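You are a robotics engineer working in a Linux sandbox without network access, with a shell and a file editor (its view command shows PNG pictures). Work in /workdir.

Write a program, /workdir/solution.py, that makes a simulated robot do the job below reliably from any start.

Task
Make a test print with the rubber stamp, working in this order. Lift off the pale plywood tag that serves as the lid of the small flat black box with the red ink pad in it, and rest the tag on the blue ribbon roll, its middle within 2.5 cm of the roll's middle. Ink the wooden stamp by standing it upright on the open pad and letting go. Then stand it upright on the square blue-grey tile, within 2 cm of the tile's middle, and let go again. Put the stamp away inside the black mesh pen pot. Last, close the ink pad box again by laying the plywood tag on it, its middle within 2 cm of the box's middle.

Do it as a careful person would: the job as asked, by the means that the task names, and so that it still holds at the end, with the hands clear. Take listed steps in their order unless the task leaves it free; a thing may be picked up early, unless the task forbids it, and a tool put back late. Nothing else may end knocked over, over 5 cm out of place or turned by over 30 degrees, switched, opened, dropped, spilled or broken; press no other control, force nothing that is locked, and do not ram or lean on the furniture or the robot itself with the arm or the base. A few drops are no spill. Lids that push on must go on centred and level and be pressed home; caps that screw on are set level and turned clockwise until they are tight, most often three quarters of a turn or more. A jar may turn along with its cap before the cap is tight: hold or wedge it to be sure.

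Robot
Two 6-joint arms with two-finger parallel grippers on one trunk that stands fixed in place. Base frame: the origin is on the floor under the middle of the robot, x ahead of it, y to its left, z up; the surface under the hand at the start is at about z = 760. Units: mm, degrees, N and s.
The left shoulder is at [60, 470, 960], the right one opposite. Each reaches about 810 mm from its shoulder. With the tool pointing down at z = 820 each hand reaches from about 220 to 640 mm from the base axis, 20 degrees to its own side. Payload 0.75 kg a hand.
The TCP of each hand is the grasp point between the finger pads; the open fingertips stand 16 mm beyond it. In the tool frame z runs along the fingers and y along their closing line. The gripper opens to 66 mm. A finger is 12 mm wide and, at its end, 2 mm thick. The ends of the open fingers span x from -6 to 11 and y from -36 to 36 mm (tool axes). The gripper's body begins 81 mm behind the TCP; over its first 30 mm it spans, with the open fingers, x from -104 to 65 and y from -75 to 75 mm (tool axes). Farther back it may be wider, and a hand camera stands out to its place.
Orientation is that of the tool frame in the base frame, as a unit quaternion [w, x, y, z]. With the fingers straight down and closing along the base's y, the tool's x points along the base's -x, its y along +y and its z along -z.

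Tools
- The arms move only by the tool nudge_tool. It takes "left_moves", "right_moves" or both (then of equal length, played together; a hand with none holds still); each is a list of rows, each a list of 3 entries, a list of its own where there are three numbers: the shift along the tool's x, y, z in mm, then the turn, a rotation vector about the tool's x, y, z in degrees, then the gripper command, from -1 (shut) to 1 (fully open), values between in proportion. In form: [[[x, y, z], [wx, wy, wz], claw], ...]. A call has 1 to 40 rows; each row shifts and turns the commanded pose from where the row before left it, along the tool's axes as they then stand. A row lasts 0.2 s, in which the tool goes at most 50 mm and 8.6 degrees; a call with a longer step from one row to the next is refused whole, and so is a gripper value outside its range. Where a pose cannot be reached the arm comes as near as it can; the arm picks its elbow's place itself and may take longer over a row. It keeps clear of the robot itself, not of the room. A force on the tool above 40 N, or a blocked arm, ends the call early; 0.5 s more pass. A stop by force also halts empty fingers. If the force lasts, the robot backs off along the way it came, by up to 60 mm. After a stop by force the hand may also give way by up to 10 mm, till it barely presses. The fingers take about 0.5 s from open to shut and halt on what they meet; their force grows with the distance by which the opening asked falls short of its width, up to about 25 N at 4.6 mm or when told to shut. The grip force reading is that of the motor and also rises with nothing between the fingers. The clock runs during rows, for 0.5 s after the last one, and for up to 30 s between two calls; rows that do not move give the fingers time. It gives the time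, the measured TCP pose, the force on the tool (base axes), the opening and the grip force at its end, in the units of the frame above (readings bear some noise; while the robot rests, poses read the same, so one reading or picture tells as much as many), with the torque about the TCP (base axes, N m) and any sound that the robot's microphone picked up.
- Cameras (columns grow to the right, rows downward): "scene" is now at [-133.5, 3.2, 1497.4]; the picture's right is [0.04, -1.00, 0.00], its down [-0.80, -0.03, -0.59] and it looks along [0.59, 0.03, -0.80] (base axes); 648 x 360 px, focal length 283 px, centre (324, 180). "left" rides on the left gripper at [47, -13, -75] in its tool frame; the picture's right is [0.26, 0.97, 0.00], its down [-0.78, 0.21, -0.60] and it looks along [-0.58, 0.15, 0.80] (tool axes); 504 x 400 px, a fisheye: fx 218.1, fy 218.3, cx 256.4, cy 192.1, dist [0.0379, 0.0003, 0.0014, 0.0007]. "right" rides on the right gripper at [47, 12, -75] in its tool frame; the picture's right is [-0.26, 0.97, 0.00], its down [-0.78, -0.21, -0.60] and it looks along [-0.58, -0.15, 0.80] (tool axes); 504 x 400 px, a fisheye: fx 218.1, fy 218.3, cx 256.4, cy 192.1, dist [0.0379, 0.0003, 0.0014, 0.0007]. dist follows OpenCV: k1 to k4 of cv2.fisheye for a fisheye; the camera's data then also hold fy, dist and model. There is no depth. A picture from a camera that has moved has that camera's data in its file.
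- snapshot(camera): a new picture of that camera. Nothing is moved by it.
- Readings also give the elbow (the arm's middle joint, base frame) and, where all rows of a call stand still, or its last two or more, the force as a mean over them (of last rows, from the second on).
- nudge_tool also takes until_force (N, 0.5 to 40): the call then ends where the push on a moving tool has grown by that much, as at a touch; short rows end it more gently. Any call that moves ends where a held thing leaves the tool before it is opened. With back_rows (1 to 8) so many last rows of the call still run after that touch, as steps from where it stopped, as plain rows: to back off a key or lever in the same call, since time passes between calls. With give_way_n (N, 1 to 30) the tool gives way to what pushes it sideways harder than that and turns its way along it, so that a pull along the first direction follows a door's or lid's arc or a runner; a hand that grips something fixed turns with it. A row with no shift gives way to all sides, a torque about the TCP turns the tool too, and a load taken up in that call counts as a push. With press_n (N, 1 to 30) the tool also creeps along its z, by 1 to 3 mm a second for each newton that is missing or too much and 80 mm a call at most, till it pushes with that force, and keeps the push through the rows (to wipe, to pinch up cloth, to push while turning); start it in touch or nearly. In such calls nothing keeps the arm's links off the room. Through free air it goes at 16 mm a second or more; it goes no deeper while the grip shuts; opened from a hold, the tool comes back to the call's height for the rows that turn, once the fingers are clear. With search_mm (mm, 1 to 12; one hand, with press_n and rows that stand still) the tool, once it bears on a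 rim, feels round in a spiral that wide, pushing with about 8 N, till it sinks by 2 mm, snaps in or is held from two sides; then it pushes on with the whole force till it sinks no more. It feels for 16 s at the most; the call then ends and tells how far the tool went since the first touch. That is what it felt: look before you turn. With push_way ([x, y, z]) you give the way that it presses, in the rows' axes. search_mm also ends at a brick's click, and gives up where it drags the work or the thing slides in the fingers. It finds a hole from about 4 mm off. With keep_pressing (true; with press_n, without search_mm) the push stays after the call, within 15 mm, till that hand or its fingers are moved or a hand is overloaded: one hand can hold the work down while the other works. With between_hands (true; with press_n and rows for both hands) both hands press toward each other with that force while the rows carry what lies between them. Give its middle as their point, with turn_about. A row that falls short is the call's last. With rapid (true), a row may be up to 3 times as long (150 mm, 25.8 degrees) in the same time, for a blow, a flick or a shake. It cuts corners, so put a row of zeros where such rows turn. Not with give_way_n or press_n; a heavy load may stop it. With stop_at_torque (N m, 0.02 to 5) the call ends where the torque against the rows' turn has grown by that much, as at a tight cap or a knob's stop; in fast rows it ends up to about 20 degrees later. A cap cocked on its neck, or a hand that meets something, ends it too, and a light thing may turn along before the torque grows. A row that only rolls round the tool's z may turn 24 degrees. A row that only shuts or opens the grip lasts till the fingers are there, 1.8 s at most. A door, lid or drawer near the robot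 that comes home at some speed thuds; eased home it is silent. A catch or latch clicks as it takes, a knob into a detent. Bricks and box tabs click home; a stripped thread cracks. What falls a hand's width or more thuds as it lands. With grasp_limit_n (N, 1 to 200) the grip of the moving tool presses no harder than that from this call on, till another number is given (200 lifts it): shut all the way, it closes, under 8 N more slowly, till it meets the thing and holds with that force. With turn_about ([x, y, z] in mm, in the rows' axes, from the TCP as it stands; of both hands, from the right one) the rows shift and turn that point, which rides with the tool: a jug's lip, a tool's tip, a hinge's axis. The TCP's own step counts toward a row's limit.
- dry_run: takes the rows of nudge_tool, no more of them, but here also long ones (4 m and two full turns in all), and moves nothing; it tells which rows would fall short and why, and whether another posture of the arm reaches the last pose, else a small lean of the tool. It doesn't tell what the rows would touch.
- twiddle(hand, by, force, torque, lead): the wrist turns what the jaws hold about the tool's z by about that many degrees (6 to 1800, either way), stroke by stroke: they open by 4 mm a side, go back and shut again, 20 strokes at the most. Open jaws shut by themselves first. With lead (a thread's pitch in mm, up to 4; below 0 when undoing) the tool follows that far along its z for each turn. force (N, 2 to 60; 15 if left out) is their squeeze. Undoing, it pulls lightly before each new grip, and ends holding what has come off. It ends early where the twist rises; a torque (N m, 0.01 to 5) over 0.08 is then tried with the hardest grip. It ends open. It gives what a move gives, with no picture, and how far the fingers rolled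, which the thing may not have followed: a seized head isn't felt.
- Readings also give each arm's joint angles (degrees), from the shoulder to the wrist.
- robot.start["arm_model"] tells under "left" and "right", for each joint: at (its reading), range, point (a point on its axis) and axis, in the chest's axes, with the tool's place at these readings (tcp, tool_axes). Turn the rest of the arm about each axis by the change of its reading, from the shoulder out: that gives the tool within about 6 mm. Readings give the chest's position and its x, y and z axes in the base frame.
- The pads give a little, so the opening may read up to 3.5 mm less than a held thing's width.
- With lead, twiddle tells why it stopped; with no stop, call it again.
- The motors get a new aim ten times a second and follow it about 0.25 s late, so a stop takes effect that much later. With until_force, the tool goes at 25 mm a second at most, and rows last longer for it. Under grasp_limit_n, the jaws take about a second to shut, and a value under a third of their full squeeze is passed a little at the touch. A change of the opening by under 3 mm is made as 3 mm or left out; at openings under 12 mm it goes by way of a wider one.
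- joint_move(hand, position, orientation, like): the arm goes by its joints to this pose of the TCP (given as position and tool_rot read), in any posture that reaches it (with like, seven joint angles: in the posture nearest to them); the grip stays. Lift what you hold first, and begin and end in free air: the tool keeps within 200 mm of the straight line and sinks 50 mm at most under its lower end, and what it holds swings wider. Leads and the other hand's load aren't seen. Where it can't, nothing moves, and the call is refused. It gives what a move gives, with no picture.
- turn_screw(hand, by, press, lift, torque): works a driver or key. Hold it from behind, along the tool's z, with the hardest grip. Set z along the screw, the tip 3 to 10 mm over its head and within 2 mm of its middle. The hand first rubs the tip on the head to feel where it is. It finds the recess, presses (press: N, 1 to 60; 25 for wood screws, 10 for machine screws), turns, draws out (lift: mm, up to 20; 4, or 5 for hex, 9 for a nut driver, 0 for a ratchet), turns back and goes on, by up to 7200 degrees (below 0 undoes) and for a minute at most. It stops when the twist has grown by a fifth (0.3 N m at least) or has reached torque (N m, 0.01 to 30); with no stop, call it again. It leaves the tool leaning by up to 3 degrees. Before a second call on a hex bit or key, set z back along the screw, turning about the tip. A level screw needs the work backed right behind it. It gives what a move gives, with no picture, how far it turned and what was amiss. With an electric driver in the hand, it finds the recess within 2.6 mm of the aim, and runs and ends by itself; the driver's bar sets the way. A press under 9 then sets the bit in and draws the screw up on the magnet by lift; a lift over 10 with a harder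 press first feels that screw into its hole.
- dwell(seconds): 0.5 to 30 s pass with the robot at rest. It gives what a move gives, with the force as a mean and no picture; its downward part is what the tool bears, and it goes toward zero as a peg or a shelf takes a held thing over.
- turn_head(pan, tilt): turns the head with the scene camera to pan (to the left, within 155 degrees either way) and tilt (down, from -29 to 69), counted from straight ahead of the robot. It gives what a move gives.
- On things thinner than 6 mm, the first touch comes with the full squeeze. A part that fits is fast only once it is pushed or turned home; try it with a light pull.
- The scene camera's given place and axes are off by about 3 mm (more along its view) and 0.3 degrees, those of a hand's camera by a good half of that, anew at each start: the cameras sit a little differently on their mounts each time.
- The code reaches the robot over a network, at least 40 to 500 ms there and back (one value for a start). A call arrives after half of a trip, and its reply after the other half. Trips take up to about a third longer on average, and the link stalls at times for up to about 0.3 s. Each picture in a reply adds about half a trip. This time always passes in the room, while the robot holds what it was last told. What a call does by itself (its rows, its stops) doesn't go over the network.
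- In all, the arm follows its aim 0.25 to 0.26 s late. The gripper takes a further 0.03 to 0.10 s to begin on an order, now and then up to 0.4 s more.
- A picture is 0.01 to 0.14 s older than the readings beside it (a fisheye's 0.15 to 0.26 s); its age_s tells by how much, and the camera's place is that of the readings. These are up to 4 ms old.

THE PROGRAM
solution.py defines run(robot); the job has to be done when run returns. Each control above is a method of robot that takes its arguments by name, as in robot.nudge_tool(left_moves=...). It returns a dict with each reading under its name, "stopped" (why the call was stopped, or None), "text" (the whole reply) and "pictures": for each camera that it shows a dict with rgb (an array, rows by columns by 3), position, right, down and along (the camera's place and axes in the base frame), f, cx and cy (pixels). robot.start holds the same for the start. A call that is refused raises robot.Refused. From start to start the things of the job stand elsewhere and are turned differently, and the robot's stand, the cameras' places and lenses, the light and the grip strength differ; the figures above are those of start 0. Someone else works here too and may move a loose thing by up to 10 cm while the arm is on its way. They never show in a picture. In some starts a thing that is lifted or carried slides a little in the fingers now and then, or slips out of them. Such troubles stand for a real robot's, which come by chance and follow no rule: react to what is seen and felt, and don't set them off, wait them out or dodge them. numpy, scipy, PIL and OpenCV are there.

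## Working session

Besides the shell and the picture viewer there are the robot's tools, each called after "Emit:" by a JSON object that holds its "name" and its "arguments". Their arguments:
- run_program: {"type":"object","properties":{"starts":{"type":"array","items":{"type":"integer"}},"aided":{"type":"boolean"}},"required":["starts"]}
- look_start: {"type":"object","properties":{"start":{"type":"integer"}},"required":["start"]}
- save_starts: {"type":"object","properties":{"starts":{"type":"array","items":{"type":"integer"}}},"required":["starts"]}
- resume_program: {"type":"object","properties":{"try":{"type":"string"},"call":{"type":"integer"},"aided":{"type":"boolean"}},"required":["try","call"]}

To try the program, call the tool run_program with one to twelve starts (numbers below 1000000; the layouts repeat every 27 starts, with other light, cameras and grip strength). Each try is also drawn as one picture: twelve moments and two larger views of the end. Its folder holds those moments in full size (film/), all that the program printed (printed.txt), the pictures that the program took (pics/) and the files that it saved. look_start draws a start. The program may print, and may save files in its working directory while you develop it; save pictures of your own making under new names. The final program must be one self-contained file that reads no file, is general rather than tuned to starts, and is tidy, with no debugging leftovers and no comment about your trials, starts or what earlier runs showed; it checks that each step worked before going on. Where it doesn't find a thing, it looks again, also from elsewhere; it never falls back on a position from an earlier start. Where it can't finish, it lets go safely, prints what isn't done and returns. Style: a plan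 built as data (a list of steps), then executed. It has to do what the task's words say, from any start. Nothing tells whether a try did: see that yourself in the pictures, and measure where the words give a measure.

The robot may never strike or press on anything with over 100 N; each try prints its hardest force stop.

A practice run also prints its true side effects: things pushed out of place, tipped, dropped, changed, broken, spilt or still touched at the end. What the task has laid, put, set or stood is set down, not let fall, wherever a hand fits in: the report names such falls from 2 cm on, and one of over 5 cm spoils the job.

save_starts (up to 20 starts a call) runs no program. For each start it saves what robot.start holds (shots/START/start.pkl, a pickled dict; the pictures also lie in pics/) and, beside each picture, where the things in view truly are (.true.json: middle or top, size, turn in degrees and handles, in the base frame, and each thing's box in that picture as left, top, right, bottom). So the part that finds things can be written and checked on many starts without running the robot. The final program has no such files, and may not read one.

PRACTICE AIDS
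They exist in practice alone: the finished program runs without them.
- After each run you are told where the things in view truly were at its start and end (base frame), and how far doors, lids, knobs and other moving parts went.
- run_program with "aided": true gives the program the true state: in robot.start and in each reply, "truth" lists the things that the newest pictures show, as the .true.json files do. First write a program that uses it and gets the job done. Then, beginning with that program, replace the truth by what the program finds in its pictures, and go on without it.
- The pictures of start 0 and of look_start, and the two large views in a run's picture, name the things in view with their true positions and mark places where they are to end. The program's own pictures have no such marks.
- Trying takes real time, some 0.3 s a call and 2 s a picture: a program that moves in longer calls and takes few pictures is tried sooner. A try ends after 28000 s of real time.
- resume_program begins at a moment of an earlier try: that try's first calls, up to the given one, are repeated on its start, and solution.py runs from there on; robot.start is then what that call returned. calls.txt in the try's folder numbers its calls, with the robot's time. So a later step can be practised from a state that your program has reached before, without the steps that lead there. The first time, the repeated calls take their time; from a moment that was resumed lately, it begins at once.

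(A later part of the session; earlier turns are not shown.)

Emit:
{"name": "run_program", "arguments": {"starts": [40,101,102,103,104,105,106,107], "aided": true}}

```text
start 40: the program ran to its end; ended at 263 s after 174 calls; force stops 0; side effects: none; picture: runs/010_start40/film.png
truly, at the start (base frame, mm): plywood gift tag middle [430.0, 50.0, 776.0], turned 0.0 degrees; ribbon roll middle [307.0, 105.0, 772.0], turned -57.0 degrees; rubber stamp middle [378.0, -145.0, 792.0], turned -90.0 degrees; ink pad middle [430.0, 50.0, 767.0], turned 0.0 degrees; drip tile middle [506.0, -103.0, 763.0], turned -120.0 degrees; pen pot middle [440.0, 281.0, 809.0], turned -135.0 degrees; sponge middle [545.0, -280.0, 776.0]
truly, at the end (base frame, mm): plywood gift tag middle [430.0, 57.0, 776.0], turned -2.0 degrees; ribbon roll middle [307.0, 105.0, 772.0], turned -57.0 degrees; rubber stamp middle [437.0, 282.0, 796.0], turned 22.0 degrees; ink pad middle [429.0, 58.0, 767.0], turned -2.0 degrees; drip tile middle [506.0, -103.0, 763.0], turned -120.0 degrees; pen pot middle [437.0, 281.0, 809.0], turned -136.0 degrees; flower heart middle [526.0, 479.0, 766.0], turned -7.0 degrees; sponge middle [545.0, -280.0, 776.0]; flower heart middle [566.0, 448.0, 766.0], turned 0.0 degrees; ribbon end middle [333.0, 96.0, 773.0], its own corners [[323.0, 81.0, 760.0], [339.0, 113.0, 760.0], [339.0, 114.0, 785.0], [323.0, 81.0, 785.0]], 16% lying open; finished flower middle [621.0, 635.0, 868.0], turned -90.0 degrees; glued petal middle [636.0, 635.0, 967.0], its own corners [[633.0, 627.0, 959.0], [639.0, 627.0, 979.0], [638.0, 643.0, 979.0], [633.0, 643.0, 959.0]], 38% lying open; hot glue stick middle [658.0, -295.0, 767.0], turned 0.0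 degrees; ribbon flower middle [618.0, 244.0, 775.0], turned -90.0 degrees; hot glue stick middle [672.0, -295.0, 767.0], turned 0.0 degrees
truly, parts that move: lamp head turns from 0 (shut) to 55 (open) degrees: 0 at the start, 0 to 0 on the way, 0 at the end
Done: lift the tag off the box and rest it on the ribbon roll
Done: ink the stamp by standing it on the pad
Done: stand the stamp on the tile
Done: put the stamp into the pen pot
Done: close the box with the tag

start 101: the program ran to its end; ended at 369 s after 183 calls; force stops 0; side effects: none; picture: runs/010_start101/film.png
truly, at the start (base frame, mm): plywood gift tag middle [430.0, 0.0, 776.0], turned 0.0 degrees; ribbon roll middle [273.0, 117.0, 772.0], turned 146.0 degrees; rubber stamp middle [331.0, -84.0, 792.0], turned -90.0 degrees; ink pad middle [430.0, 0.0, 767.0], turned 0.0 degrees; drip tile middle [360.0, -177.0, 763.0], turned 179.0 degrees; pen pot middle [378.0, 203.0, 809.0], turned -169.0 degrees; ribbon end middle [245.0, 115.0, 773.0], its own corners [[249.0, 133.0, 760.0], [247.0, 96.0, 760.0], [248.0, 96.0, 785.0], [249.0, 133.0, 785.0]], 15% lying open
truly, at the end (base frame, mm): plywood gift tag middle [430.0, 3.0, 776.0], turned 179.0 degrees; ribbon roll middle [272.0, 116.0, 772.0], turned 145.0 degrees; rubber stamp middle [373.0, 200.0, 796.0], turned 35.0 degrees; ink pad middle [429.0, 4.0, 767.0], turned -2.0 degrees; drip tile middle [360.0, -177.0, 763.0], turned 179.0 degrees; pen pot middle [377.0, 203.0, 809.0], turned -169.0 degrees; flower heart middle [526.0, 429.0, 766.0], turned -7.0 degrees; sponge middle [545.0, -330.0, 776.0]; flower heart middle [566.0, 398.0, 766.0], turned 0.0 degrees; ribbon end middle [244.0, 114.0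, 773.0], its own corners [[249.0, 132.0, 760.0], [246.0, 96.0, 760.0], [246.0, 96.0, 785.0], [249.0, 132.0, 785.0]], 18% lying open; hot glue stick middle [658.0, -345.0, 767.0], turned 0.0 degrees; hot glue stick middle [672.0, -345.0, 767.0], turned 0.0 degrees
Done: lift the tag off the box and rest it on the ribbon roll
Done: ink the stamp by standing it on the pad
Done: stand the stamp on the tile
Done: put the stamp into the pen pot
Setback: the ink pad box is not where it was
Done: close the box with the tag

start 102: the program ran to its end; ended at 284 s after 176 calls; force stops 0; side effects: none; picture: runs/010_start102/film.png
truly, at the start (base frame, mm): plywood gift tag middle [430.0, 50.0, 776.0], turned 0.0 degrees; ribbon roll middle [279.0, 50.0, 772.0], turned -21.0 degrees; rubber stamp middle [364.0, -124.0, 792.0], turned -90.0 degrees; ink pad middle [430.0, 50.0, 767.0], turned 0.0 degrees; drip tile middle [558.0, 0.0, 763.0], turned -101.0 degrees; pen pot middle [359.0, 270.0, 809.0], turned 145.0 degrees
truly, at the end (base frame, mm): plywood gift tag middle [428.0, 50.0, 776.0], turned -1.0 degrees; ribbon roll middle [279.0, 51.0, 772.0], turned -21.0 degrees; rubber stamp middle [357.0, 272.0, 796.0], turned 33.0 degrees; ink pad middle [428.0, 51.0, 767.0], turned -1.0 degrees; drip tile middle [558.0, 0.0, 763.0], turned -101.0 degrees; pen pot middle [358.0, 271.0, 809.0], turned 146.0 degrees; flower heart middle [526.0, 479.0, 766.0], turned -7.0 degrees; sponge middle [545.0, -280.0, 776.0]; flower heart middle [566.0, 448.0, 766.0], turned 0.0 degrees; ribbon end middle [306.0, 59.0, 773.0], its own corners [[306.0, 41.0, 760.0], [300.0, 77.0, 760.0], [299.0, 77.0, 785.0], [306.0, 41.0, 785.0]], 16% lying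 open; finished flower middle [621.0, 635.0, 868.0], turned -90.0 degrees; hot glue stick middle [658.0, -295.0, 767.0], turned 0.0 degrees; ribbon flower middle [618.0, 244.0, 775.0], turned -90.0 degrees
Done: lift the tag off the box and rest it on the ribbon roll
Done: ink the stamp by standing it on the pad
Done: stand the stamp on the tile
Done: put the stamp into the pen pot
Done: close the box with the tag

start 103: the program ran to its end; ended at 258 s after 177 calls; force stops 0; side effects: none; picture: runs/010_start103/film.png
truly, at the start (base frame, mm): plywood gift tag middle [430.0, -50.0, 776.0], turned 0.0 degrees; ribbon roll middle [259.0, -30.0, 772.0], turned -26.0 degrees; rubber stamp middle [345.0, -117.0, 792.0], turned -90.0 degrees; ink pad middle [430.0, -50.0, 767.0], turned 0.0 degrees; drip tile middle [355.0, -252.0, 763.0], turned -103.0 degrees; pen pot middle [415.0, 78.0, 809.0], turned -49.0 degrees; ribbon offcut middle [576.0, -298.0, 761.0], its own corners [[560.0, -288.0, 762.0], [566.0, -308.0, 762.0], [590.0, -303.0, 761.0], [588.0, -295.0, 761.0]], 100% lying open
truly, at the end (base frame, mm): plywood gift tag middle [431.0, -52.0, 776.0], turned 2.0 degrees; ribbon roll middle [259.0, -30.0, 772.0], turned -26.0 degrees; rubber stamp middle [412.0, 79.0, 796.0], turned -157.0 degrees; ink pad middle [430.0, -52.0, 767.0], turned 1.0 degrees; drip tile middle [355.0, -252.0, 763.0], turned -103.0 degrees; pen pot middle [414.0, 80.0, 809.0], turned -50.0 degrees; sponge middle [545.0, -380.0, 776.0]; flower heart middle [526.0, 379.0, 766.0], turned -7.0 degrees; finished flower middle [621.0, 535.0, 868.0], turned -90.0 degrees; glued petal middle [636.0, 535.0, 967.0], its own corners [[633.0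, 527.0, 959.0], [639.0, 527.0, 979.0], [638.0, 543.0, 979.0], [633.0, 543.0, 959.0]], 38% lying open; flower heart middle [566.0, 348.0, 766.0], turned 0.0 degrees; ribbon offcut middle [576.0, -298.0, 761.0], its own corners [[560.0, -288.0, 762.0], [566.0, -308.0, 762.0], [590.0, -303.0, 761.0], [588.0, -295.0, 761.0]], 100% lying open; hot glue stick middle [658.0, -395.0, 767.0], turned 0.0 degrees; hot glue stick middle [672.0, -395.0, 767.0], turned 0.0 degrees; ribbon end middle [287.0, -24.0, 773.0], its own corners [[285.0, -43.0, 760.0], [282.0, -6.0, 760.0], [282.0, -6.0, 785.0], [285.0, -43.0, 785.0]], 18% lying open
truly, parts that move: lamp head turns from 0 (shut) to 55 (open) degrees: 0 at the start, 0 to 0 on the way, 0 at the end
Done: lift the tag off the box and rest it on the ribbon roll
Done: ink the stamp by standing it on the pad
Done: stand the stamp on the tile
Done: put the stamp into the pen pot
Done: close the box with the tag

start 104: the program ran to its end; ended at 277 s after 173 calls; force stops 0; side effects: none; picture: runs/010_start104/film.png
truly, at the start (base frame, mm): plywood gift tag middle [430.0, -50.0, 776.0], turned 0.0 degrees; ribbon roll middle [332.0, -81.0, 772.0], turned 148.0 degrees; rubber stamp middle [250.0, -186.0, 792.0], turned -90.0 degrees; ink pad middle [430.0, -50.0, 767.0], turned 0.0 degrees; drip tile middle [465.0, -234.0, 763.0], turned 81.0 degrees; pen pot middle [417.0, 64.0, 809.0], turned 164.0 degrees; ribbon end middle [304.0, -84.0, 773.0], its own corners [[307.0, -65.0, 760.0], [307.0, -102.0, 760.0], [307.0, -102.0, 785.0], [307.0, -65.0, 785.0]], 17% lying open; ribbon offcut middle [576.0, -298.0, 761.0], its own corners [[560.0, -288.0, 762.0], [566.0, -308.0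, 762.0], [590.0, -303.0, 761.0], [588.0, -295.0, 761.0]], 100% lying open; sponge middle [545.0, -380.0, 776.0]; hot glue stick middle [658.0, -395.0, 767.0], turned 0.0 degrees
truly, at the end (base frame, mm): plywood gift tag middle [428.0, -54.0, 776.0], turned 2.0 degrees; ribbon roll middle [332.0, -81.0, 772.0], turned 148.0 degrees; rubber stamp middle [416.0, 70.0, 796.0], turned 168.0 degrees; ink pad middle [427.0, -56.0, 767.0], turned 2.0 degrees; drip tile middle [465.0, -234.0, 763.0], turned 81.0 degrees; pen pot middle [415.0, 66.0, 809.0], turned 164.0 degrees; flower heart middle [526.0, 379.0, 766.0], turned -7.0 degrees; sponge middle [545.0, -380.0, 776.0]; glued petal middle [615.0, 516.0, 966.0], its own corners [[607.0, 519.0, 958.0], [606.0, 513.0, 978.0], [623.0, 512.0, 979.0], [624.0, 518.0, 959.0]], 40% lying open; finished flower middle [621.0, 535.0, 868.0], turned -90.0 degrees; glued petal middle [636.0, 535.0, 967.0], its own corners [[633.0, 527.0, 959.0], [639.0, 527.0, 979.0], [638.0, 543.0, 979.0], [633.0, 543.0, 959.0]], 38% lying open; flower heart middle [566.0, 348.0, 766.0], turned 0.0 degrees; ribbon offcut middle [576.0, -298.0, 761.0], its own corners [[560.0, -288.0, 762.0], [566.0, -308.0, 762.0], [590.0, -303.0, 761.0], [588.0, -295.0, 761.0]], 100% lying open; ribbon end middle [304.0, -84.0, 773.0], its own corners [[307.0, -65.0, 760.0], [306.0, -102.0, 760.0], [307.0, -102.0, 785.0], [307.0, -65.0, 785.0]], 17% lying open; hot glue stick middle [658.0, -395.0, 767.0], turned 0.0 degrees; hot glue stick middle [672.0, -395.0, 767.0], turned 0.0 degrees
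Done: lift the tag off the box and rest it on the ribbon roll
Done: ink the stamp by standing it on the pad
Done: stand the stamp on the tile
Done: put the stamp into the pen pot
Done: close the box with the tag

start 105: the program ran to its end; ended at 258 s after 179 calls; force stops 0; side effects: none; picture: runs/010_start105/film.png
truly, at the start (base frame, mm): plywood gift tag middle [430.0, 0.0, 776.0], turned 0.0 degrees; ribbon roll middle [282.0, -29.0, 772.0], turned -158.0 degrees; rubber stamp middle [381.0, -211.0, 792.0], turned -90.0 degrees; ink pad middle [430.0, 0.0, 767.0], turned 0.0 degrees; drip tile middle [463.0, -221.0, 763.0], turned 6.0 degrees; pen pot middle [356.0, 272.0, 809.0], turned -12.0 degrees; ribbon end middle [268.0, -53.0, 773.0], its own corners [[255.0, -40.0, 760.0], [284.0, -62.0, 760.0], [285.0, -62.0, 785.0], [255.0, -40.0, 785.0]], 17% lying open; sponge middle [545.0, -330.0, 776.0]; ribbon offcut middle [576.0, -249.0, 761.0], its own corners [[560.0, -239.0, 762.0], [565.0, -258.0, 762.0], [590.0, -253.0, 761.0], [588.0, -245.0, 761.0]], 100% lying open; ribbon flower middle [618.0, 194.0, 775.0], turned -90.0 degrees; ribbon petal middle [675.0, 111.0, 762.0], its own corners [[674.0, 123.0, 761.0], [667.0, 105.0, 762.0], [679.0, 103.0, 761.0], [684.0, 116.0, 761.0]], 100% lying open; flower heart middle [526.0, 429.0, 766.0], turned -7.0 degrees; flower heart middle [566.0, 398.0, 766.0], turned 0.0 degrees
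truly, at the end (base frame, mm): plywood gift tag middle [430.0, 7.0, 776.0], turned -2.0 degrees; ribbon roll middle [284.0, -24.0, 772.0], turned -161.0 degrees; rubber stamp middle [356.0, 275.0, 796.0], turned 25.0 degrees; ink pad middle [429.0, 8.0, 767.0], turned -3.0 degrees; drip tile middle [463.0, -221.0, 763.0], turned 6.0 degrees; pen pot middle [351.0, 274.0, 809.0], turned -11.0 degrees; flower heart middle [526.0, 429.0, 766.0], turned -7.0 degrees; sponge middle [545.0, -330.0, 776.0]; flower heart middle [566.0, 398.0, 766.0], turned 0.0 degrees; finished flower middle [621.0, 585.0, 868.0], turned -90.0 degrees; glued petal middle [636.0, 585.0, 967.0], its own corners [[633.0, 577.0, 959.0], [639.0, 577.0, 979.0], [638.0, 593.0, 979.0], [633.0, 593.0, 959.0]], 38% lying open; glue gun plug middle [570.0, -650.0, 803.0], turned -90.0 degrees; ribbon end middle [268.0, -48.0, 773.0], its own corners [[256.0, -34.0, 760.0], [284.0, -57.0, 760.0], [285.0, -57.0, 785.0], [256.0, -34.0, 785.0]], 18% lying open; hot glue stick middle [658.0, -345.0, 767.0], turned 0.0 degrees; hot glue stick middle [672.0, -345.0, 767.0], turned 0.0 degrees
truly, parts that move: lamp head turns from 0 (shut) to 55 (open) degrees: 0 at the start, 0 to 0 on the way, 0 at the end
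Done: lift the tag off the box and rest it on the ribbon roll
Done: ink the stamp by standing it on the pad
Done: stand the stamp on the tile
Done: put the stamp into the pen pot
Done: close the box with the tag

start 106: the program ran to its end; ended at 257 s after 178 calls; force stops 0; side effects: none; picture: runs/010_start106/film.png
truly, at the start (base frame, mm): plywood gift tag middle [430.0, 50.0, 776.0], turned 0.0 degrees; ribbon roll middle [363.0, 137.0, 772.0], turned 162.0 degrees; rubber stamp middle [301.0, -54.0, 792.0], turned -90.0 degrees; ink pad middle [430.0, 50.0, 767.0], turned 0.0 degrees; drip tile middle [461.0, -152.0, 763.0], turned -146.0 degrees; pen pot middle [423.0, 259.0, 809.0], turned -136.0 degrees; ribbon end middle [337.0, 127.0, 773.0], its own corners [[335.0, 146.0, 760.0], [344.0, 110.0, 760.0], [344.0, 110.0, 785.0], [335.0, 146.0, 785.0]], 17% lying open; sponge middle [545.0, -280.0, 776.0]; ribbon offcut middle [576.0, -199.0, 761.0], its own corners [[560.0, -189.0, 762.0], [565.0, -208.0, 762.0], [590.0, -203.0, 761.0], [588.0, -195.0, 761.0]], 100% lying open; lamp head middle [762.0, 337.0, 1133.0], turned to 0.0 degrees (shut 0.0, open 55.0); flower heart middle [526.0, 479.0, 766.0], turned -7.0 degrees; flower heart middle [566.0, 448.0, 766.0], turned 0.0 degrees; ribbon flower middle [618.0, 244.0, 775.0], turned -90.0 degrees
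truly, at the end (base frame, mm): plywood gift tag middle [431.0, 49.0, 776.0], turned -1.0 degrees; ribbon roll middle [363.0, 137.0, 772.0], turned 162.0 degrees; rubber stamp middle [422.0, 261.0, 796.0], turned 19.0 degrees; ink pad middle [429.0, 53.0, 767.0], turned -1.0 degrees; drip tile middle [461.0, -152.0, 763.0], turned -146.0 degrees; pen pot middle [420.0, 261.0, 809.0], turned -136.0 degrees; flower heart middle [526.0, 479.0, 766.0], turned -7.0 degrees; sponge middle [545.0, -280.0, 776.0]; flower heart middle [566.0, 448.0, 766.0], turned 0.0 degrees; ribbon end middle [337.0, 127.0, 773.0], its own corners [[335.0, 146.0, 760.0], [344.0, 110.0, 760.0], [344.0, 110.0, 785.0], [335.0, 146.0, 785.0]], 18% lying open; glued petal middle [636.0, 635.0, 967.0], its own corners [[633.0, 627.0, 959.0], [639.0, 627.0, 979.0], [638.0, 643.0, 979.0], [633.0, 643.0, 959.0]], 38% lying open; hot glue stick middle [658.0, -295.0, 767.0], turned 0.0 degrees
truly, parts that move: lamp head turns from 0 (shut) to 55 (open) degrees: 0 at the start, 0 to 0 on the way, 0 at the end
Done: lift the tag off the box and rest it on the ribbon roll
Done: ink the stamp by standing it on the pad
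Done: stand the stamp on the tile
Done: put the stamp into the pen pot
Done: close the box with the tag

start 107: the program ran to its end; ended at 273 s after 179 calls; force stops 0; side effects: none; picture: runs/010_start107/film.png
truly, at the start (base frame, mm): plywood gift tag middle [430.0, 50.0, 776.0], turned 0.0 degrees; ribbon roll middle [299.0, 70.0, 772.0], turned 23.0 degrees; rubber stamp middle [278.0, -62.0, 792.0], turned -90.0 degrees; ink pad middle [430.0, 50.0, 767.0], turned 0.0 degrees; drip tile middle [419.0, -71.0, 763.0], turned -67.0 degrees; pen pot middle [407.0, 165.0, 809.0], turned -12.0 degrees
truly, at the end (base frame, mm): plywood gift tag middle [430.0, 53.0, 776.0], turned -2.0 degrees; ribbon roll middle [299.0, 70.0, 772.0], turned 23.0 degrees; rubber stamp middle [404.0, 168.0, 796.0], turned 23.0 degrees; ink pad middle [429.0, 54.0, 767.0], turned -1.0 degrees; drip tile middle [419.0, -72.0, 763.0], turned -67.0 degrees; pen pot middle [403.0, 167.0, 809.0], turned -13.0 degrees; flower heart middle [526.0, 479.0, 766.0], turned -7.0 degrees; sponge middle [545.0, -280.0, 776.0]; flower heart middle [566.0, 448.0, 766.0], turned 0.0 degrees; ribbon end middle [313.0, 94.0, 773.0], its own corners [[326.0, 81.0, 760.0], [296.0, 103.0, 760.0], [296.0, 103.0, 785.0], [326.0, 81.0, 785.0]], 16% lying open; finished flower middle [621.0, 635.0, 868.0], turned -90.0 degrees; glued petal middle [636.0, 635.0, 967.0], its own corners [[633.0, 627.0, 959.0], [639.0, 627.0, 979.0], [638.0, 643.0, 979.0], [633.0, 643.0, 959.0]], 38% lying open; glued petal middle [645.0, 631.0, 956.0], its own corners [[637.0, 624.0, 950.0], [652.0, 622.0, 965.0], [654.0, 638.0, 966.0], [640.0, 640.0, 950.0]], 78% lying open
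Done: lift the tag off the box and rest it on the ribbon roll
Done: ink the stamp by standing it on the pad
Done: stand the stamp on the tile
Done: put the stamp into the pen pot
Done: close the box with the tag
```

```bash
cd /workdir && ls && cat mk.sh && wc -l src/*.py && cat src/a_geometry.py src/b_things.py
```

```text
dev
mk.sh
pics
runs
shots
solution.py
src
start0
summ.py
v
#!/bin/sh
cd /workdir
python - "$1" <<'P'
import glob,sys
s='\n\n\n'.join(open(f).read().strip('\n') for f in sorted(glob.glob('src/*.py')))+'\n'
if sys.argv[1]!='final': s+=open('dev/wrap.py').read()
open('solution.py','w').write(s)
compile(s,'solution.py','exec')
P
  138 src/a_geometry.py
   88 src/b_things.py
  249 src/c_vision.py
  146 src/d_arm.py
  133 src/e_bench.py
  141 src/f_planning.py
  190 src/g_moves.py
 1085 total
"""Make a test print with the rubber stamp.

PLAN (at the end of this file) lists what has to be put where. For each step the
program surveys the table with the scene camera, chooses a hand and a grasp that
serve both ends of the move, steers by the hand camera, and checks the outcome
before it goes on. Units are mm and degrees; a pose is a 4x4 matrix.
"""
import copy
import functools
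import itertools
from dataclasses import dataclass

import cv2
import numpy as np
from scipy.spatial import ConvexHull
from scipy.spatial.transform import Rotation

X, Y, Z = np.eye(3)


class Setback(Exception):
    """Something did not go as expected; the step is tried afresh."""


# ------------------------------------------------------------------ geometry

def shift(*vector):
    pose = np.eye(4)
    pose[:3, 3] = np.hstack(vector)
    return pose


def turn(axis, degrees=1.0):
    pose = np.eye(4)
    pose[:3, :3] = Rotation.from_rotvec(np.radians(degrees) * np.asarray(axis, float)).as_matrix()
    return pose


def raised(pose, height):
    return shift(0, 0, height) @ pose


def inverse(pose):
    return np.linalg.inv(pose)


def apply(pose, points):
    return points @ pose[:3, :3].T + pose[:3, 3]


def twisted(pose, twist):
    """The pose shifted by twist[:3] and turned about its own origin by twist[3:]."""
    result = turn(twist[3:]) @ pose
    result[:3, 3] = pose[:3, 3] + twist[:3]
    return result


def twist_between(start, end):
    rotation = Rotation.from_matrix(end[:3, :3] @ start[:3, :3].T)
    return np.r_[end[:3, 3] - start[:3, 3], rotation.as_rotvec(degrees=True)]


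def size(vector):
    return np.linalg.norm(vector, axis=-1)


def unit(vector):
    return vector / (size(vector)[..., None] + 1e-12)


def lean_of(axis):
    return np.degrees(np.arccos(np.clip(abs(axis[2]), 0, 1)))


def rectangle(length, width):
    return [(x * length / 2, y * width / 2) for x in (-1, 1) for y in (-1, 1)]


def prism(corners, *heights):
    return np.array([(x, y, z) for x, y in corners for z in heights], float)


def lathe(*profile, sides=24):
    angles = np.arange(sides) * 2 * np.pi / sides
    return np.array([(r * np.cos(a), r * np.sin(a), z) for r, z in profile for a in angles])


class Solid:
    """A convex solid, given by its corners."""

    def __init__(self, corners):
        self.corners = corners
        planes = ConvexHull(corners).equations
        self.planes = planes[np.unique(planes.round(4), axis=0, return_index=True)[1]]

    def distance(self, points):
        return (points @ self.planes[:, :3].T + self.planes[:, 3]).max(-1)

    def blocks(self, eye, points, margin, reach):
        """Which rays from the eye meet the solid within reach (1 is at the point)."""
        height = self.planes[:, :3] @ eye + self.planes[:, 3] - margin
        rate = (points - eye) @ self.planes[:, :3].T + 1e-9
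        crossing = -height / rate
        enter = np.where(rate < 0, crossing, 0).max(1)
        leave = np.where(rate > 0, crossing, np.inf).min(1)
        return enter < np.minimum(leave, reach)


def outline(parts, eye, spacing):
    """Points and tangents along the silhouette of convex parts, as seen from the eye."""
    ahead = unit(np.vstack(parts).mean(0) - eye)
    side = unit(np.cross(ahead, [0.3, 0.9, 0.1]))
    axes = np.column_stack([side, np.cross(ahead, side), ahead])

    def flat(points):
        seen = (points - eye) @ axes
        return seen[:, :2] / np.maximum(seen[:, 2:], 1e-3)

    rims = [part[cv2.convexHull(flat(part).astype(np.float32), returnPoints=False).ravel()]
            for part in parts]
    points, tangents = [], []
    for rim in rims:
        edges = np.roll(rim, -1, 0) - rim
        ends = np.r_[0, np.cumsum(size(edges))]
        along = np.arange(spacing / 2, ends[-1], spacing)
        index = np.searchsorted(ends, along) - 1
        tangent = unit(edges[index])
        point = rim[index] + tangent * (along - ends[index])[:, None]
        free = np.ones(len(point), bool)
        for other in (flat(r) for r in rims if r is not rim):
            side = unit(np.roll(other, -1, 0) - other)
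            offset = flat(point)[:, None] - other
            free &= (side[:, 0] * offset[..., 1] - side[:, 1] * offset[..., 0]).min(1) < -1e-3
        points.append(point[free])
        tangents.append(tangent[free])
    return np.vstack(points), np.vstack(tangents)


# -------------------------------------------------------------------- things

@dataclass(eq=False)
class Thing:
    """A shape in its own frame: z is up, and the origin is the middle of its foot."""
    name: str
    height: float
    solids: list      # what it fills
    marks: list       # (colour, convex parts) whose outline shows in a picture
    rests: list       # the ways it can lie on the table, to be tried in a search
    least_match: float = 0.5    # share of its outline that has to be seen to believe it

    def distance(self, points):
        return np.min([solid.distance(points) for solid in self.solids], axis=0)

    def skin(self):
        """Points all over its upward faces and their edges."""
        if self is POT:
            return lathe(*itertools.product((POT_BORE, POT_RADIUS), (98, 80, 60, 40)), sides=48)
        points = []
        for solid in self.solids:
            for corners in solid.corners[ConvexHull(solid.corners).simplices]:
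                count = int(size(corners - corners[[1, 2, 0]]).max() / 6) + 1
                points += [np.array([i, j, count - i - j]) @ corners / count
                           for i in range(count + 1) for j in range(count + 1 - i)]
        points = np.array(points)
        return points[np.unique((points / 3).round(), axis=0, return_index=True)[1]]


def yaws(span, step, base=np.eye(4)):
    return [turn(Z, yaw) @ base for yaw in np.arange(0, span, step)]


TAG_WIDTH, KNOB_WIDTH, POT_RADIUS, POT_BORE, POT_FLOOR = 50.0, 25.0, 41.0, 37.5, 4.0
TAG_FACE = [(-45, -12), (-33, -25), (45, -25), (45, 25), (-33, 25), (-45, 12)]
STAMP_PARTS = [prism(rectangle(49, 25), 4.6, 15.8), lathe((7, 15.8), (5.6, 35.8)),
               lathe((5.6, 35.8), (12.8, 50.4), (11.2, 60.3), (10, 62.2))]
STAMP_RESTS = [np.eye(4),
               shift(0, 25, 13) @ turn(X, 90),
               shift(-25, 0, 28.5) @ turn(Y, 109),
               shift(0, 0, 65) @ turn(X, 180)]

TAG = Thing("tag", 3, [Solid(prism(TAG_FACE, 0, 3))],
            [("pale wood", [prism(TAG_FACE, 3)])], yaws(360, 12))
STAMP = Thing("stamp", 65, [Solid(prism(rectangle(50, 26), 0, 16)), *map(Solid, STAMP_PARTS[1:])],
              [("wood", STAMP_PARTS)],
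              [pose for rest, span in zip(STAMP_RESTS, (180, 360, 360, 180))
               for pose in yaws(span, 18, rest)])
BOX = Thing("ink pad box", 15,
            [Solid(prism(rectangle(90, 60), 0, 12)), Solid(prism(rectangle(76, 46), 12, 15))],
            [("red", [prism(rectangle(74.7, 45), 12, 15.3)]),
             ("dark", [prism(rectangle(88.8, 59.1), 0.8, 11)])], yaws(180, 10))
TILE = Thing("tile", 6, [Solid(prism(rectangle(75, 75), 0, 6))],
             [("blue-grey", [prism(rectangle(73.6, 73.6), 4.3, 5.5)])], yaws(90, 10))
ROLL = Thing("ribbon roll", 25, [Solid(lathe((28.5, 0), (28.5, 25)))],
             [("blue", [lathe((28.6, 0), (28.6, 25.4))])], [np.eye(4)])
POT = Thing("pen pot", 98, [Solid(lathe((POT_RADIUS, 0), (POT_RADIUS, 98)))],
            [("dark", [lathe((40.8, 0), (40.8, 9.3))]),
             ("dark", [lathe((POT_RADIUS, 92), (POT_RADIUS, 97.2))])], [np.eye(4)])
THINGS = [ROLL, TILE, POT, TAG, BOX, STAMP]

TABLE_Z = 760.0
WORK_AREA = np.array([[190.0, -480.0], [720.0, 480.0]])

# One finger in the tool frame, by cross-sections: z, span in x, span in y beyond half the gap.
FINGER_TIP = [(16.7, (-1.4, 8.4), (0, 1.6)), (-24, (-16, 16.6), (4, 19.4))]
FINGER_ROOT = [FINGER_TIP[1], (-44, (-23, 22), (5, 25)), (-64, (-30, 31), (5, 26)),
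               (-81, (-25, 28), (5, 26))]
FINGER_END = [FINGER_TIP[0], (-12, (-11.7, 14.2), (2.8, 14.2))]
TIP_X, TIP_Z = 3.5, 16.5
HOUSING = [Solid(prism(itertools.product(xs, ys), *zs)) for xs, ys, zs in (
    ((-38, 38), (-76, 76), (-81, -150)),      # gripper body
    ((-104, 0), (-50, 50), (-81, -150)),      # bracket
    ((30, 70), (-38, 38), (-58, -110)))]      # camera


def finger(sections, gap, side):
    return np.array([(x, side * (gap / 2 + y), z)
                     for z, xs, ys in sections for x in xs for y in ys])


@functools.lru_cache(maxsize=None)
def finger_solids(gap):
    return [Solid(finger(sections, gap, side))
            for sections in (FINGER_TIP, FINGER_ROOT) for side in (-1, 1)]
```

```bash
cd /workdir && cat src/c_vision.py
```

```text
# -------------------------------------------------------------------- vision

def ramp(values, low, high):
    return np.clip((values - low) / (high - low), 0, 1).astype(np.float32)


class View:
    """A picture, its camera, and how strongly each pixel shows each colour."""

    def __init__(self, shot):
        self.rgb = np.asarray(shot["rgb"], np.float32)
        self.focal = np.array([shot["f"], shot.get("fy", shot["f"])])
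        self.centre = np.array([shot["cx"], shot["cy"]])
        self.lens = np.asarray(shot["dist"]) if shot.get("model") == "fisheye" else None
        axes = np.column_stack([shot["right"], shot["down"], shot["along"]])
        self.pose = shift(shot["position"])
        self.pose[:3, :3] = Rotation.from_matrix(axes).as_matrix()
        self.colours = self._colours()

    def _colours(self):
        """Colours are judged against the table's, which takes out light and colour cast."""
        spots = table_grid(10).reshape(-1, 3)
        table = self.sample(self.rgb, self.project(spots[self.shows(spots)])[None])[0]
        table = table[table.mean(1) > 0.6 * np.percentile(table.mean(1), 85)]
        white, rgb = np.median(table, axis=0) + 5, self.rgb + 5
        exposed = np.minimum(white * (rgb / white).max(2, keepdims=True), 260)
        red, green, blue = np.moveaxis(np.log(rgb / exposed), 2, 0)
        warm, leafy = red - blue, green - (red + blue) / 2
        bright = rgb.mean(2) / white.mean()
        woody = ramp(leafy, -0.06, 0) * ramp(leafy - 0.2 * warm, 0.11, 0.06)
        return {
            "pale wood": ramp(green - blue, 0.035, 0.11) * woody * ramp(bright, 0.5, 0.85),
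            "wood": ramp(warm, 0.08, 0.36) * woody * ramp(bright, 0.15, 0.3),
            "blue-grey": (ramp(green - red, 0.03, 0.1) * ramp(leafy, 0.2, 0.12)
                          * ramp(warm, -0.5, -0.3) * ramp(bright, 0.3, 0.5)),
            "blue": ramp(-warm, 0.2, 0.9),
            "red": ramp(red - green, 0.25, 0.8),
            "dark": ramp(bright, 0.8, 0.5) * ramp(np.abs(warm), 0.6, 0.35),
        }

    def seen_from(self, pose):
        view = copy.copy(self)
        view.pose = pose
        return view

    @property
    def eye(self):
        return self.pose[:3, 3]

    def project(self, points):
        seen = (points - self.eye) @ self.pose[:3, :3]
        radius = size(seen[..., :2]) + 1e-9
        angle = np.arctan2(radius, seen[..., 2])
        if self.lens is None:
            spread = np.tan(np.minimum(angle, 1.5))
        else:
            spread = angle * np.polyval([*self.lens[::-1], 1], angle ** 2)
        return seen[..., :2] * (spread / radius)[..., None] * self.focal + self.centre

    def shows(self, points, border=5):
        pixels = self.project(points)
        inside = ((pixels > border) & (pixels < np.array(self.rgb.shape[1::-1]) - border)).all(-1)
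        if self.lens is not None:
            inside &= size(pixels - self.centre) < 0.47 * self.rgb.shape[1] - border
        return inside

    @staticmethod
    def sample(image, pixels):
        pixels = pixels.astype(np.float32)
        return cv2.remap(image, pixels[..., 0], pixels[..., 1], cv2.INTER_LINEAR)

    def edges(self, colour, points, tangents, search):
        """Where the colour ends near each outline point: pixel, outward normal, found."""
        pixels = self.project(points)
        along = unit(self.project(points + 0.2 * tangents) - pixels)
        normals = np.column_stack([along[:, 1], -along[:, 0]])

        def across(image, offsets):
            return self.sample(image, pixels[:, None] + offsets[..., None] * normals[:, None])

        offsets = np.arange(-search - 2, search + 2.1, 0.5)
        profile = across(self.colours[colour], offsets[None])
        profile = (profile[:, :-2] + profile[:, 1:-1] + profile[:, 2:]) / 3
        drop, offsets = profile[:, :-6] - profile[:, 6:], offsets[4:-4]
        best = np.argmax(drop * np.exp(-(offsets / (1.5 * search + 1)) ** 2), axis=1)
        offset = offsets[best]
        for _ in range(3):
            shades = across(self.rgb, offset[:, None] + np.arange(-3, 3.1, 0.5))
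            outside = shades[:, -3:].mean(1)
            contrast = shades[:, :3].mean(1) - outside
            cover = ((shades[:, 3:-3].mean(1) - outside) * contrast).sum(1)
            offset = offset + np.clip(3.5 * (cover / (size(contrast) ** 2 + 1) - 0.5), -0.6, 0.6)
        found = drop[np.arange(len(best)), best] > 0.3
        return pixels + offset[:, None] * normals, normals, found


def table_grid(step, height=0.0):
    xs, ys = (np.arange(low, high, step) for low, high in WORK_AREA.T)
    return np.dstack(np.meshgrid(xs, ys, [TABLE_Z + height], indexing="ij"))


@dataclass(eq=False)
class Body:
    """A thing (or, without one, the hand with its camera) whose pose is to be fitted."""
    thing: Thing
    pose: np.ndarray
    doubt: tuple           # how far off the given pose may be, as a twist
    visible: int = 0       # outline points that nothing hides
    matched: int = 0       # those of them that lie on an edge of the right colour

    @property
    def match(self):
        return self.matched / max(self.visible, 1)

    @property
    def found(self):
        return self.matched >= 8 and self.match >= self.thing.least_match


FIXED = (1e-3,) * 6


def hidden(eye, points, screens):
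    """Which points lie behind one of the screens, given as (solid, pose)."""
    result = np.zeros(len(points), bool)
    reach = 1 - 5 / size(points - eye)
    for solid, pose in screens:
        back = inverse(pose)
        result |= solid.blocks(apply(back, eye), apply(back, points), 1.5, reach)
    return result


def visible_marks(view, thing, pose, screens):
    """For each mark of the thing: its colour and the outline points in plain view."""
    spacing = max(1.5, 2 * size(pose[:3, 3] - view.eye) / view.focal[0] * 0.7)
    for colour, parts in thing.marks:
        points, tangents = outline([apply(pose, part) for part in parts], view.eye, spacing)
        clear = view.shows(points) & ~hidden(view.eye, points, screens)
        if clear.any():
            yield colour, points[clear], tangents[clear]


def screens_of(poses, but=None):
    return [(solid, pose) for thing, pose in poses.items() if thing not in (but, POT)
            for solid in thing.solids]


def fit(view, bodies, carrier=None, screens=(), searches=(5, 3, 2, 2)):
    """Move the bodies, and the carrier of the camera, till outlines lie on picture edges.

    The screens ride with the carrier.
    """
    carrier = carrier or Body(None, np.eye(4), FIXED)
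    everything = [carrier, *bodies]
    given = [body.pose for body in everything]
    mount = inverse(carrier.pose) @ view.pose
    stiffness = 1 / np.hstack([body.doubt for body in everything]) ** 2
    for search in searches:
        view = view.seen_from(carrier.pose @ mount)
        riding = [(solid, carrier.pose @ pose) for solid, pose in screens]
        sightings = []
        for index, body in enumerate(bodies, 1):
            body.visible = body.matched = 0
            others = screens_of({b.thing: b.pose for b in bodies}, but=body.thing)
            for colour, points, tangents in visible_marks(view, body.thing, body.pose,
                                                          riding + others):
                pixels, normals, found = view.edges(colour, points, tangents, search)
                body.visible += len(points)
                sightings.append((index, apply(inverse(body.pose), points[found]),
                                  pixels[found], normals[found]))
        for last in (False, False, True):
            view = view.seen_from(carrier.pose @ mount)
            normal = np.diag(stiffness)
            pull = -stiffness * np.hstack([twist_between(pose, body.pose)
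                                           for pose, body in zip(given, everything)])
            for index, local, pixels, normals in sightings:
                body = everything[index]
                points = apply(body.pose, local)
                miss, *moved = [((view.project(points + 0.1 * axis) - pixels) * normals).sum(1)
                                for axis in (0 * X, X, Y, Z)]
                slope = (np.column_stack(moved) - miss[:, None]) / 0.1
                rows = np.zeros((len(miss), len(stiffness)))
                for slot, sign in ((0, -1), (index, 1)):
                    lever = np.radians(points - everything[slot].pose[:3, 3])
                    rows[:, 6 * slot:6 * slot + 6] = sign * np.c_[slope, np.cross(lever, slope)]
                weighted = rows.T / (1 + (miss / (0.3 * search)) ** 2)
                normal += weighted @ rows
                pull -= weighted @ miss
                body.matched += int(last * (np.abs(miss) < 1.2).sum())
            for body, step in zip(everything, np.linalg.solve(normal, pull).reshape(-1, 6)):
                body.pose = twisted(body.pose, step)


def candidates(view, thing, others):
    """Poses in which the thing might rest, the likeliest first, each with its score."""
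    cell, reach, half = 2.0, 16, 75
    grid = table_grid(cell)
    pixels, shown = view.project(grid), view.shows(grid)

    def footprint(parts, origin, shape):
        mask = np.zeros(shape, np.uint8)
        for part in parts:
            rays = part - view.eye
            ground = view.eye + rays * ((TABLE_Z - view.eye[2]) / np.minimum(rays[:, 2:], -1))
            corners = np.clip((ground - origin)[:, 1::-1] / cell, -2000, 2000) * 16
            cv2.fillConvexPoly(mask, cv2.convexHull(corners.astype(np.int32)), 1, shift=4)
        return mask

    if thing is STAMP and TAG in others:
        tag = footprint([apply(others[TAG], TAG.solids[0].corners)], grid[0, 0], shown.shape)
        shown &= cv2.dilate(tag, np.ones((3, 3))) == 0
    maps = {colour: view.sample(view.colours[colour], pixels) * shown for colour, _ in thing.marks}
    main = maps[thing.marks[0][0]]
    blobs = cv2.GaussianBlur(main, (0, 0), 7) - cv2.GaussianBlur(main, (0, 0), 20)
    peaks = np.argwhere((blobs == cv2.dilate(blobs, np.ones((21, 21)))) & (blobs > 0.08))
    maps = {colour: np.pad(image, half + reach) for colour, image in maps.items()}
    band = cv2.getStructuringElement(cv2.MORPH_ELLIPSE, (9, 9))
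    found = []
    for row, column in sorted(peaks, key=lambda peak: -blobs[tuple(peak)])[:4 + 40 // len(thing.rests)]:
        spot, span = grid[row, column], 2 * (half + reach) + 1
        for rest in thing.rests:
            middle = apply(rest, Z * (thing is not POT) * thing.height / 2)
            level = support_level(thing, spot, others)
            seen = spot + (view.eye - spot) * (level + middle[2]) / (view.eye[2] - TABLE_Z)
            pose = shift(seen - middle) @ rest
            score = 0
            for colour, parts in thing.marks:
                mask = footprint([apply(pose, part) for part in parts], spot - half * cell,
                                 (2 * half + 1,) * 2)
                inner, outer = mask - cv2.erode(mask, band), cv2.dilate(mask, band) - mask
                kernel = inner / (inner.sum() + 1.0) - outer / (outer.sum() + 1.0)
                window = maps[colour][row:row + span, column:column + span]
                score += cv2.matchTemplate(window, kernel.astype(np.float32), cv2.TM_CCORR)
            best = np.array(np.unravel_index(np.argmax(score), score.shape))
            found.append((score.max() / len(thing.marks), shift((best - reach) * cell, 0) @ pose))
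    return sorted(found, key=lambda item: -item[0])


def support_level(thing, spot, others):
    """Height over the table of whatever the thing would rest on at this spot."""
    if thing is TAG and BOX not in others:
        return BOX.height
    if thing not in (TAG, STAMP):
        return 0.0
    under = [other.height for other, pose in others.items() if other in (BOX, ROLL, TILE)
             and other.distance(apply(inverse(pose), np.r_[spot[:2], TABLE_Z + 3])) < 0]
    return max(under, default=0.0)
```

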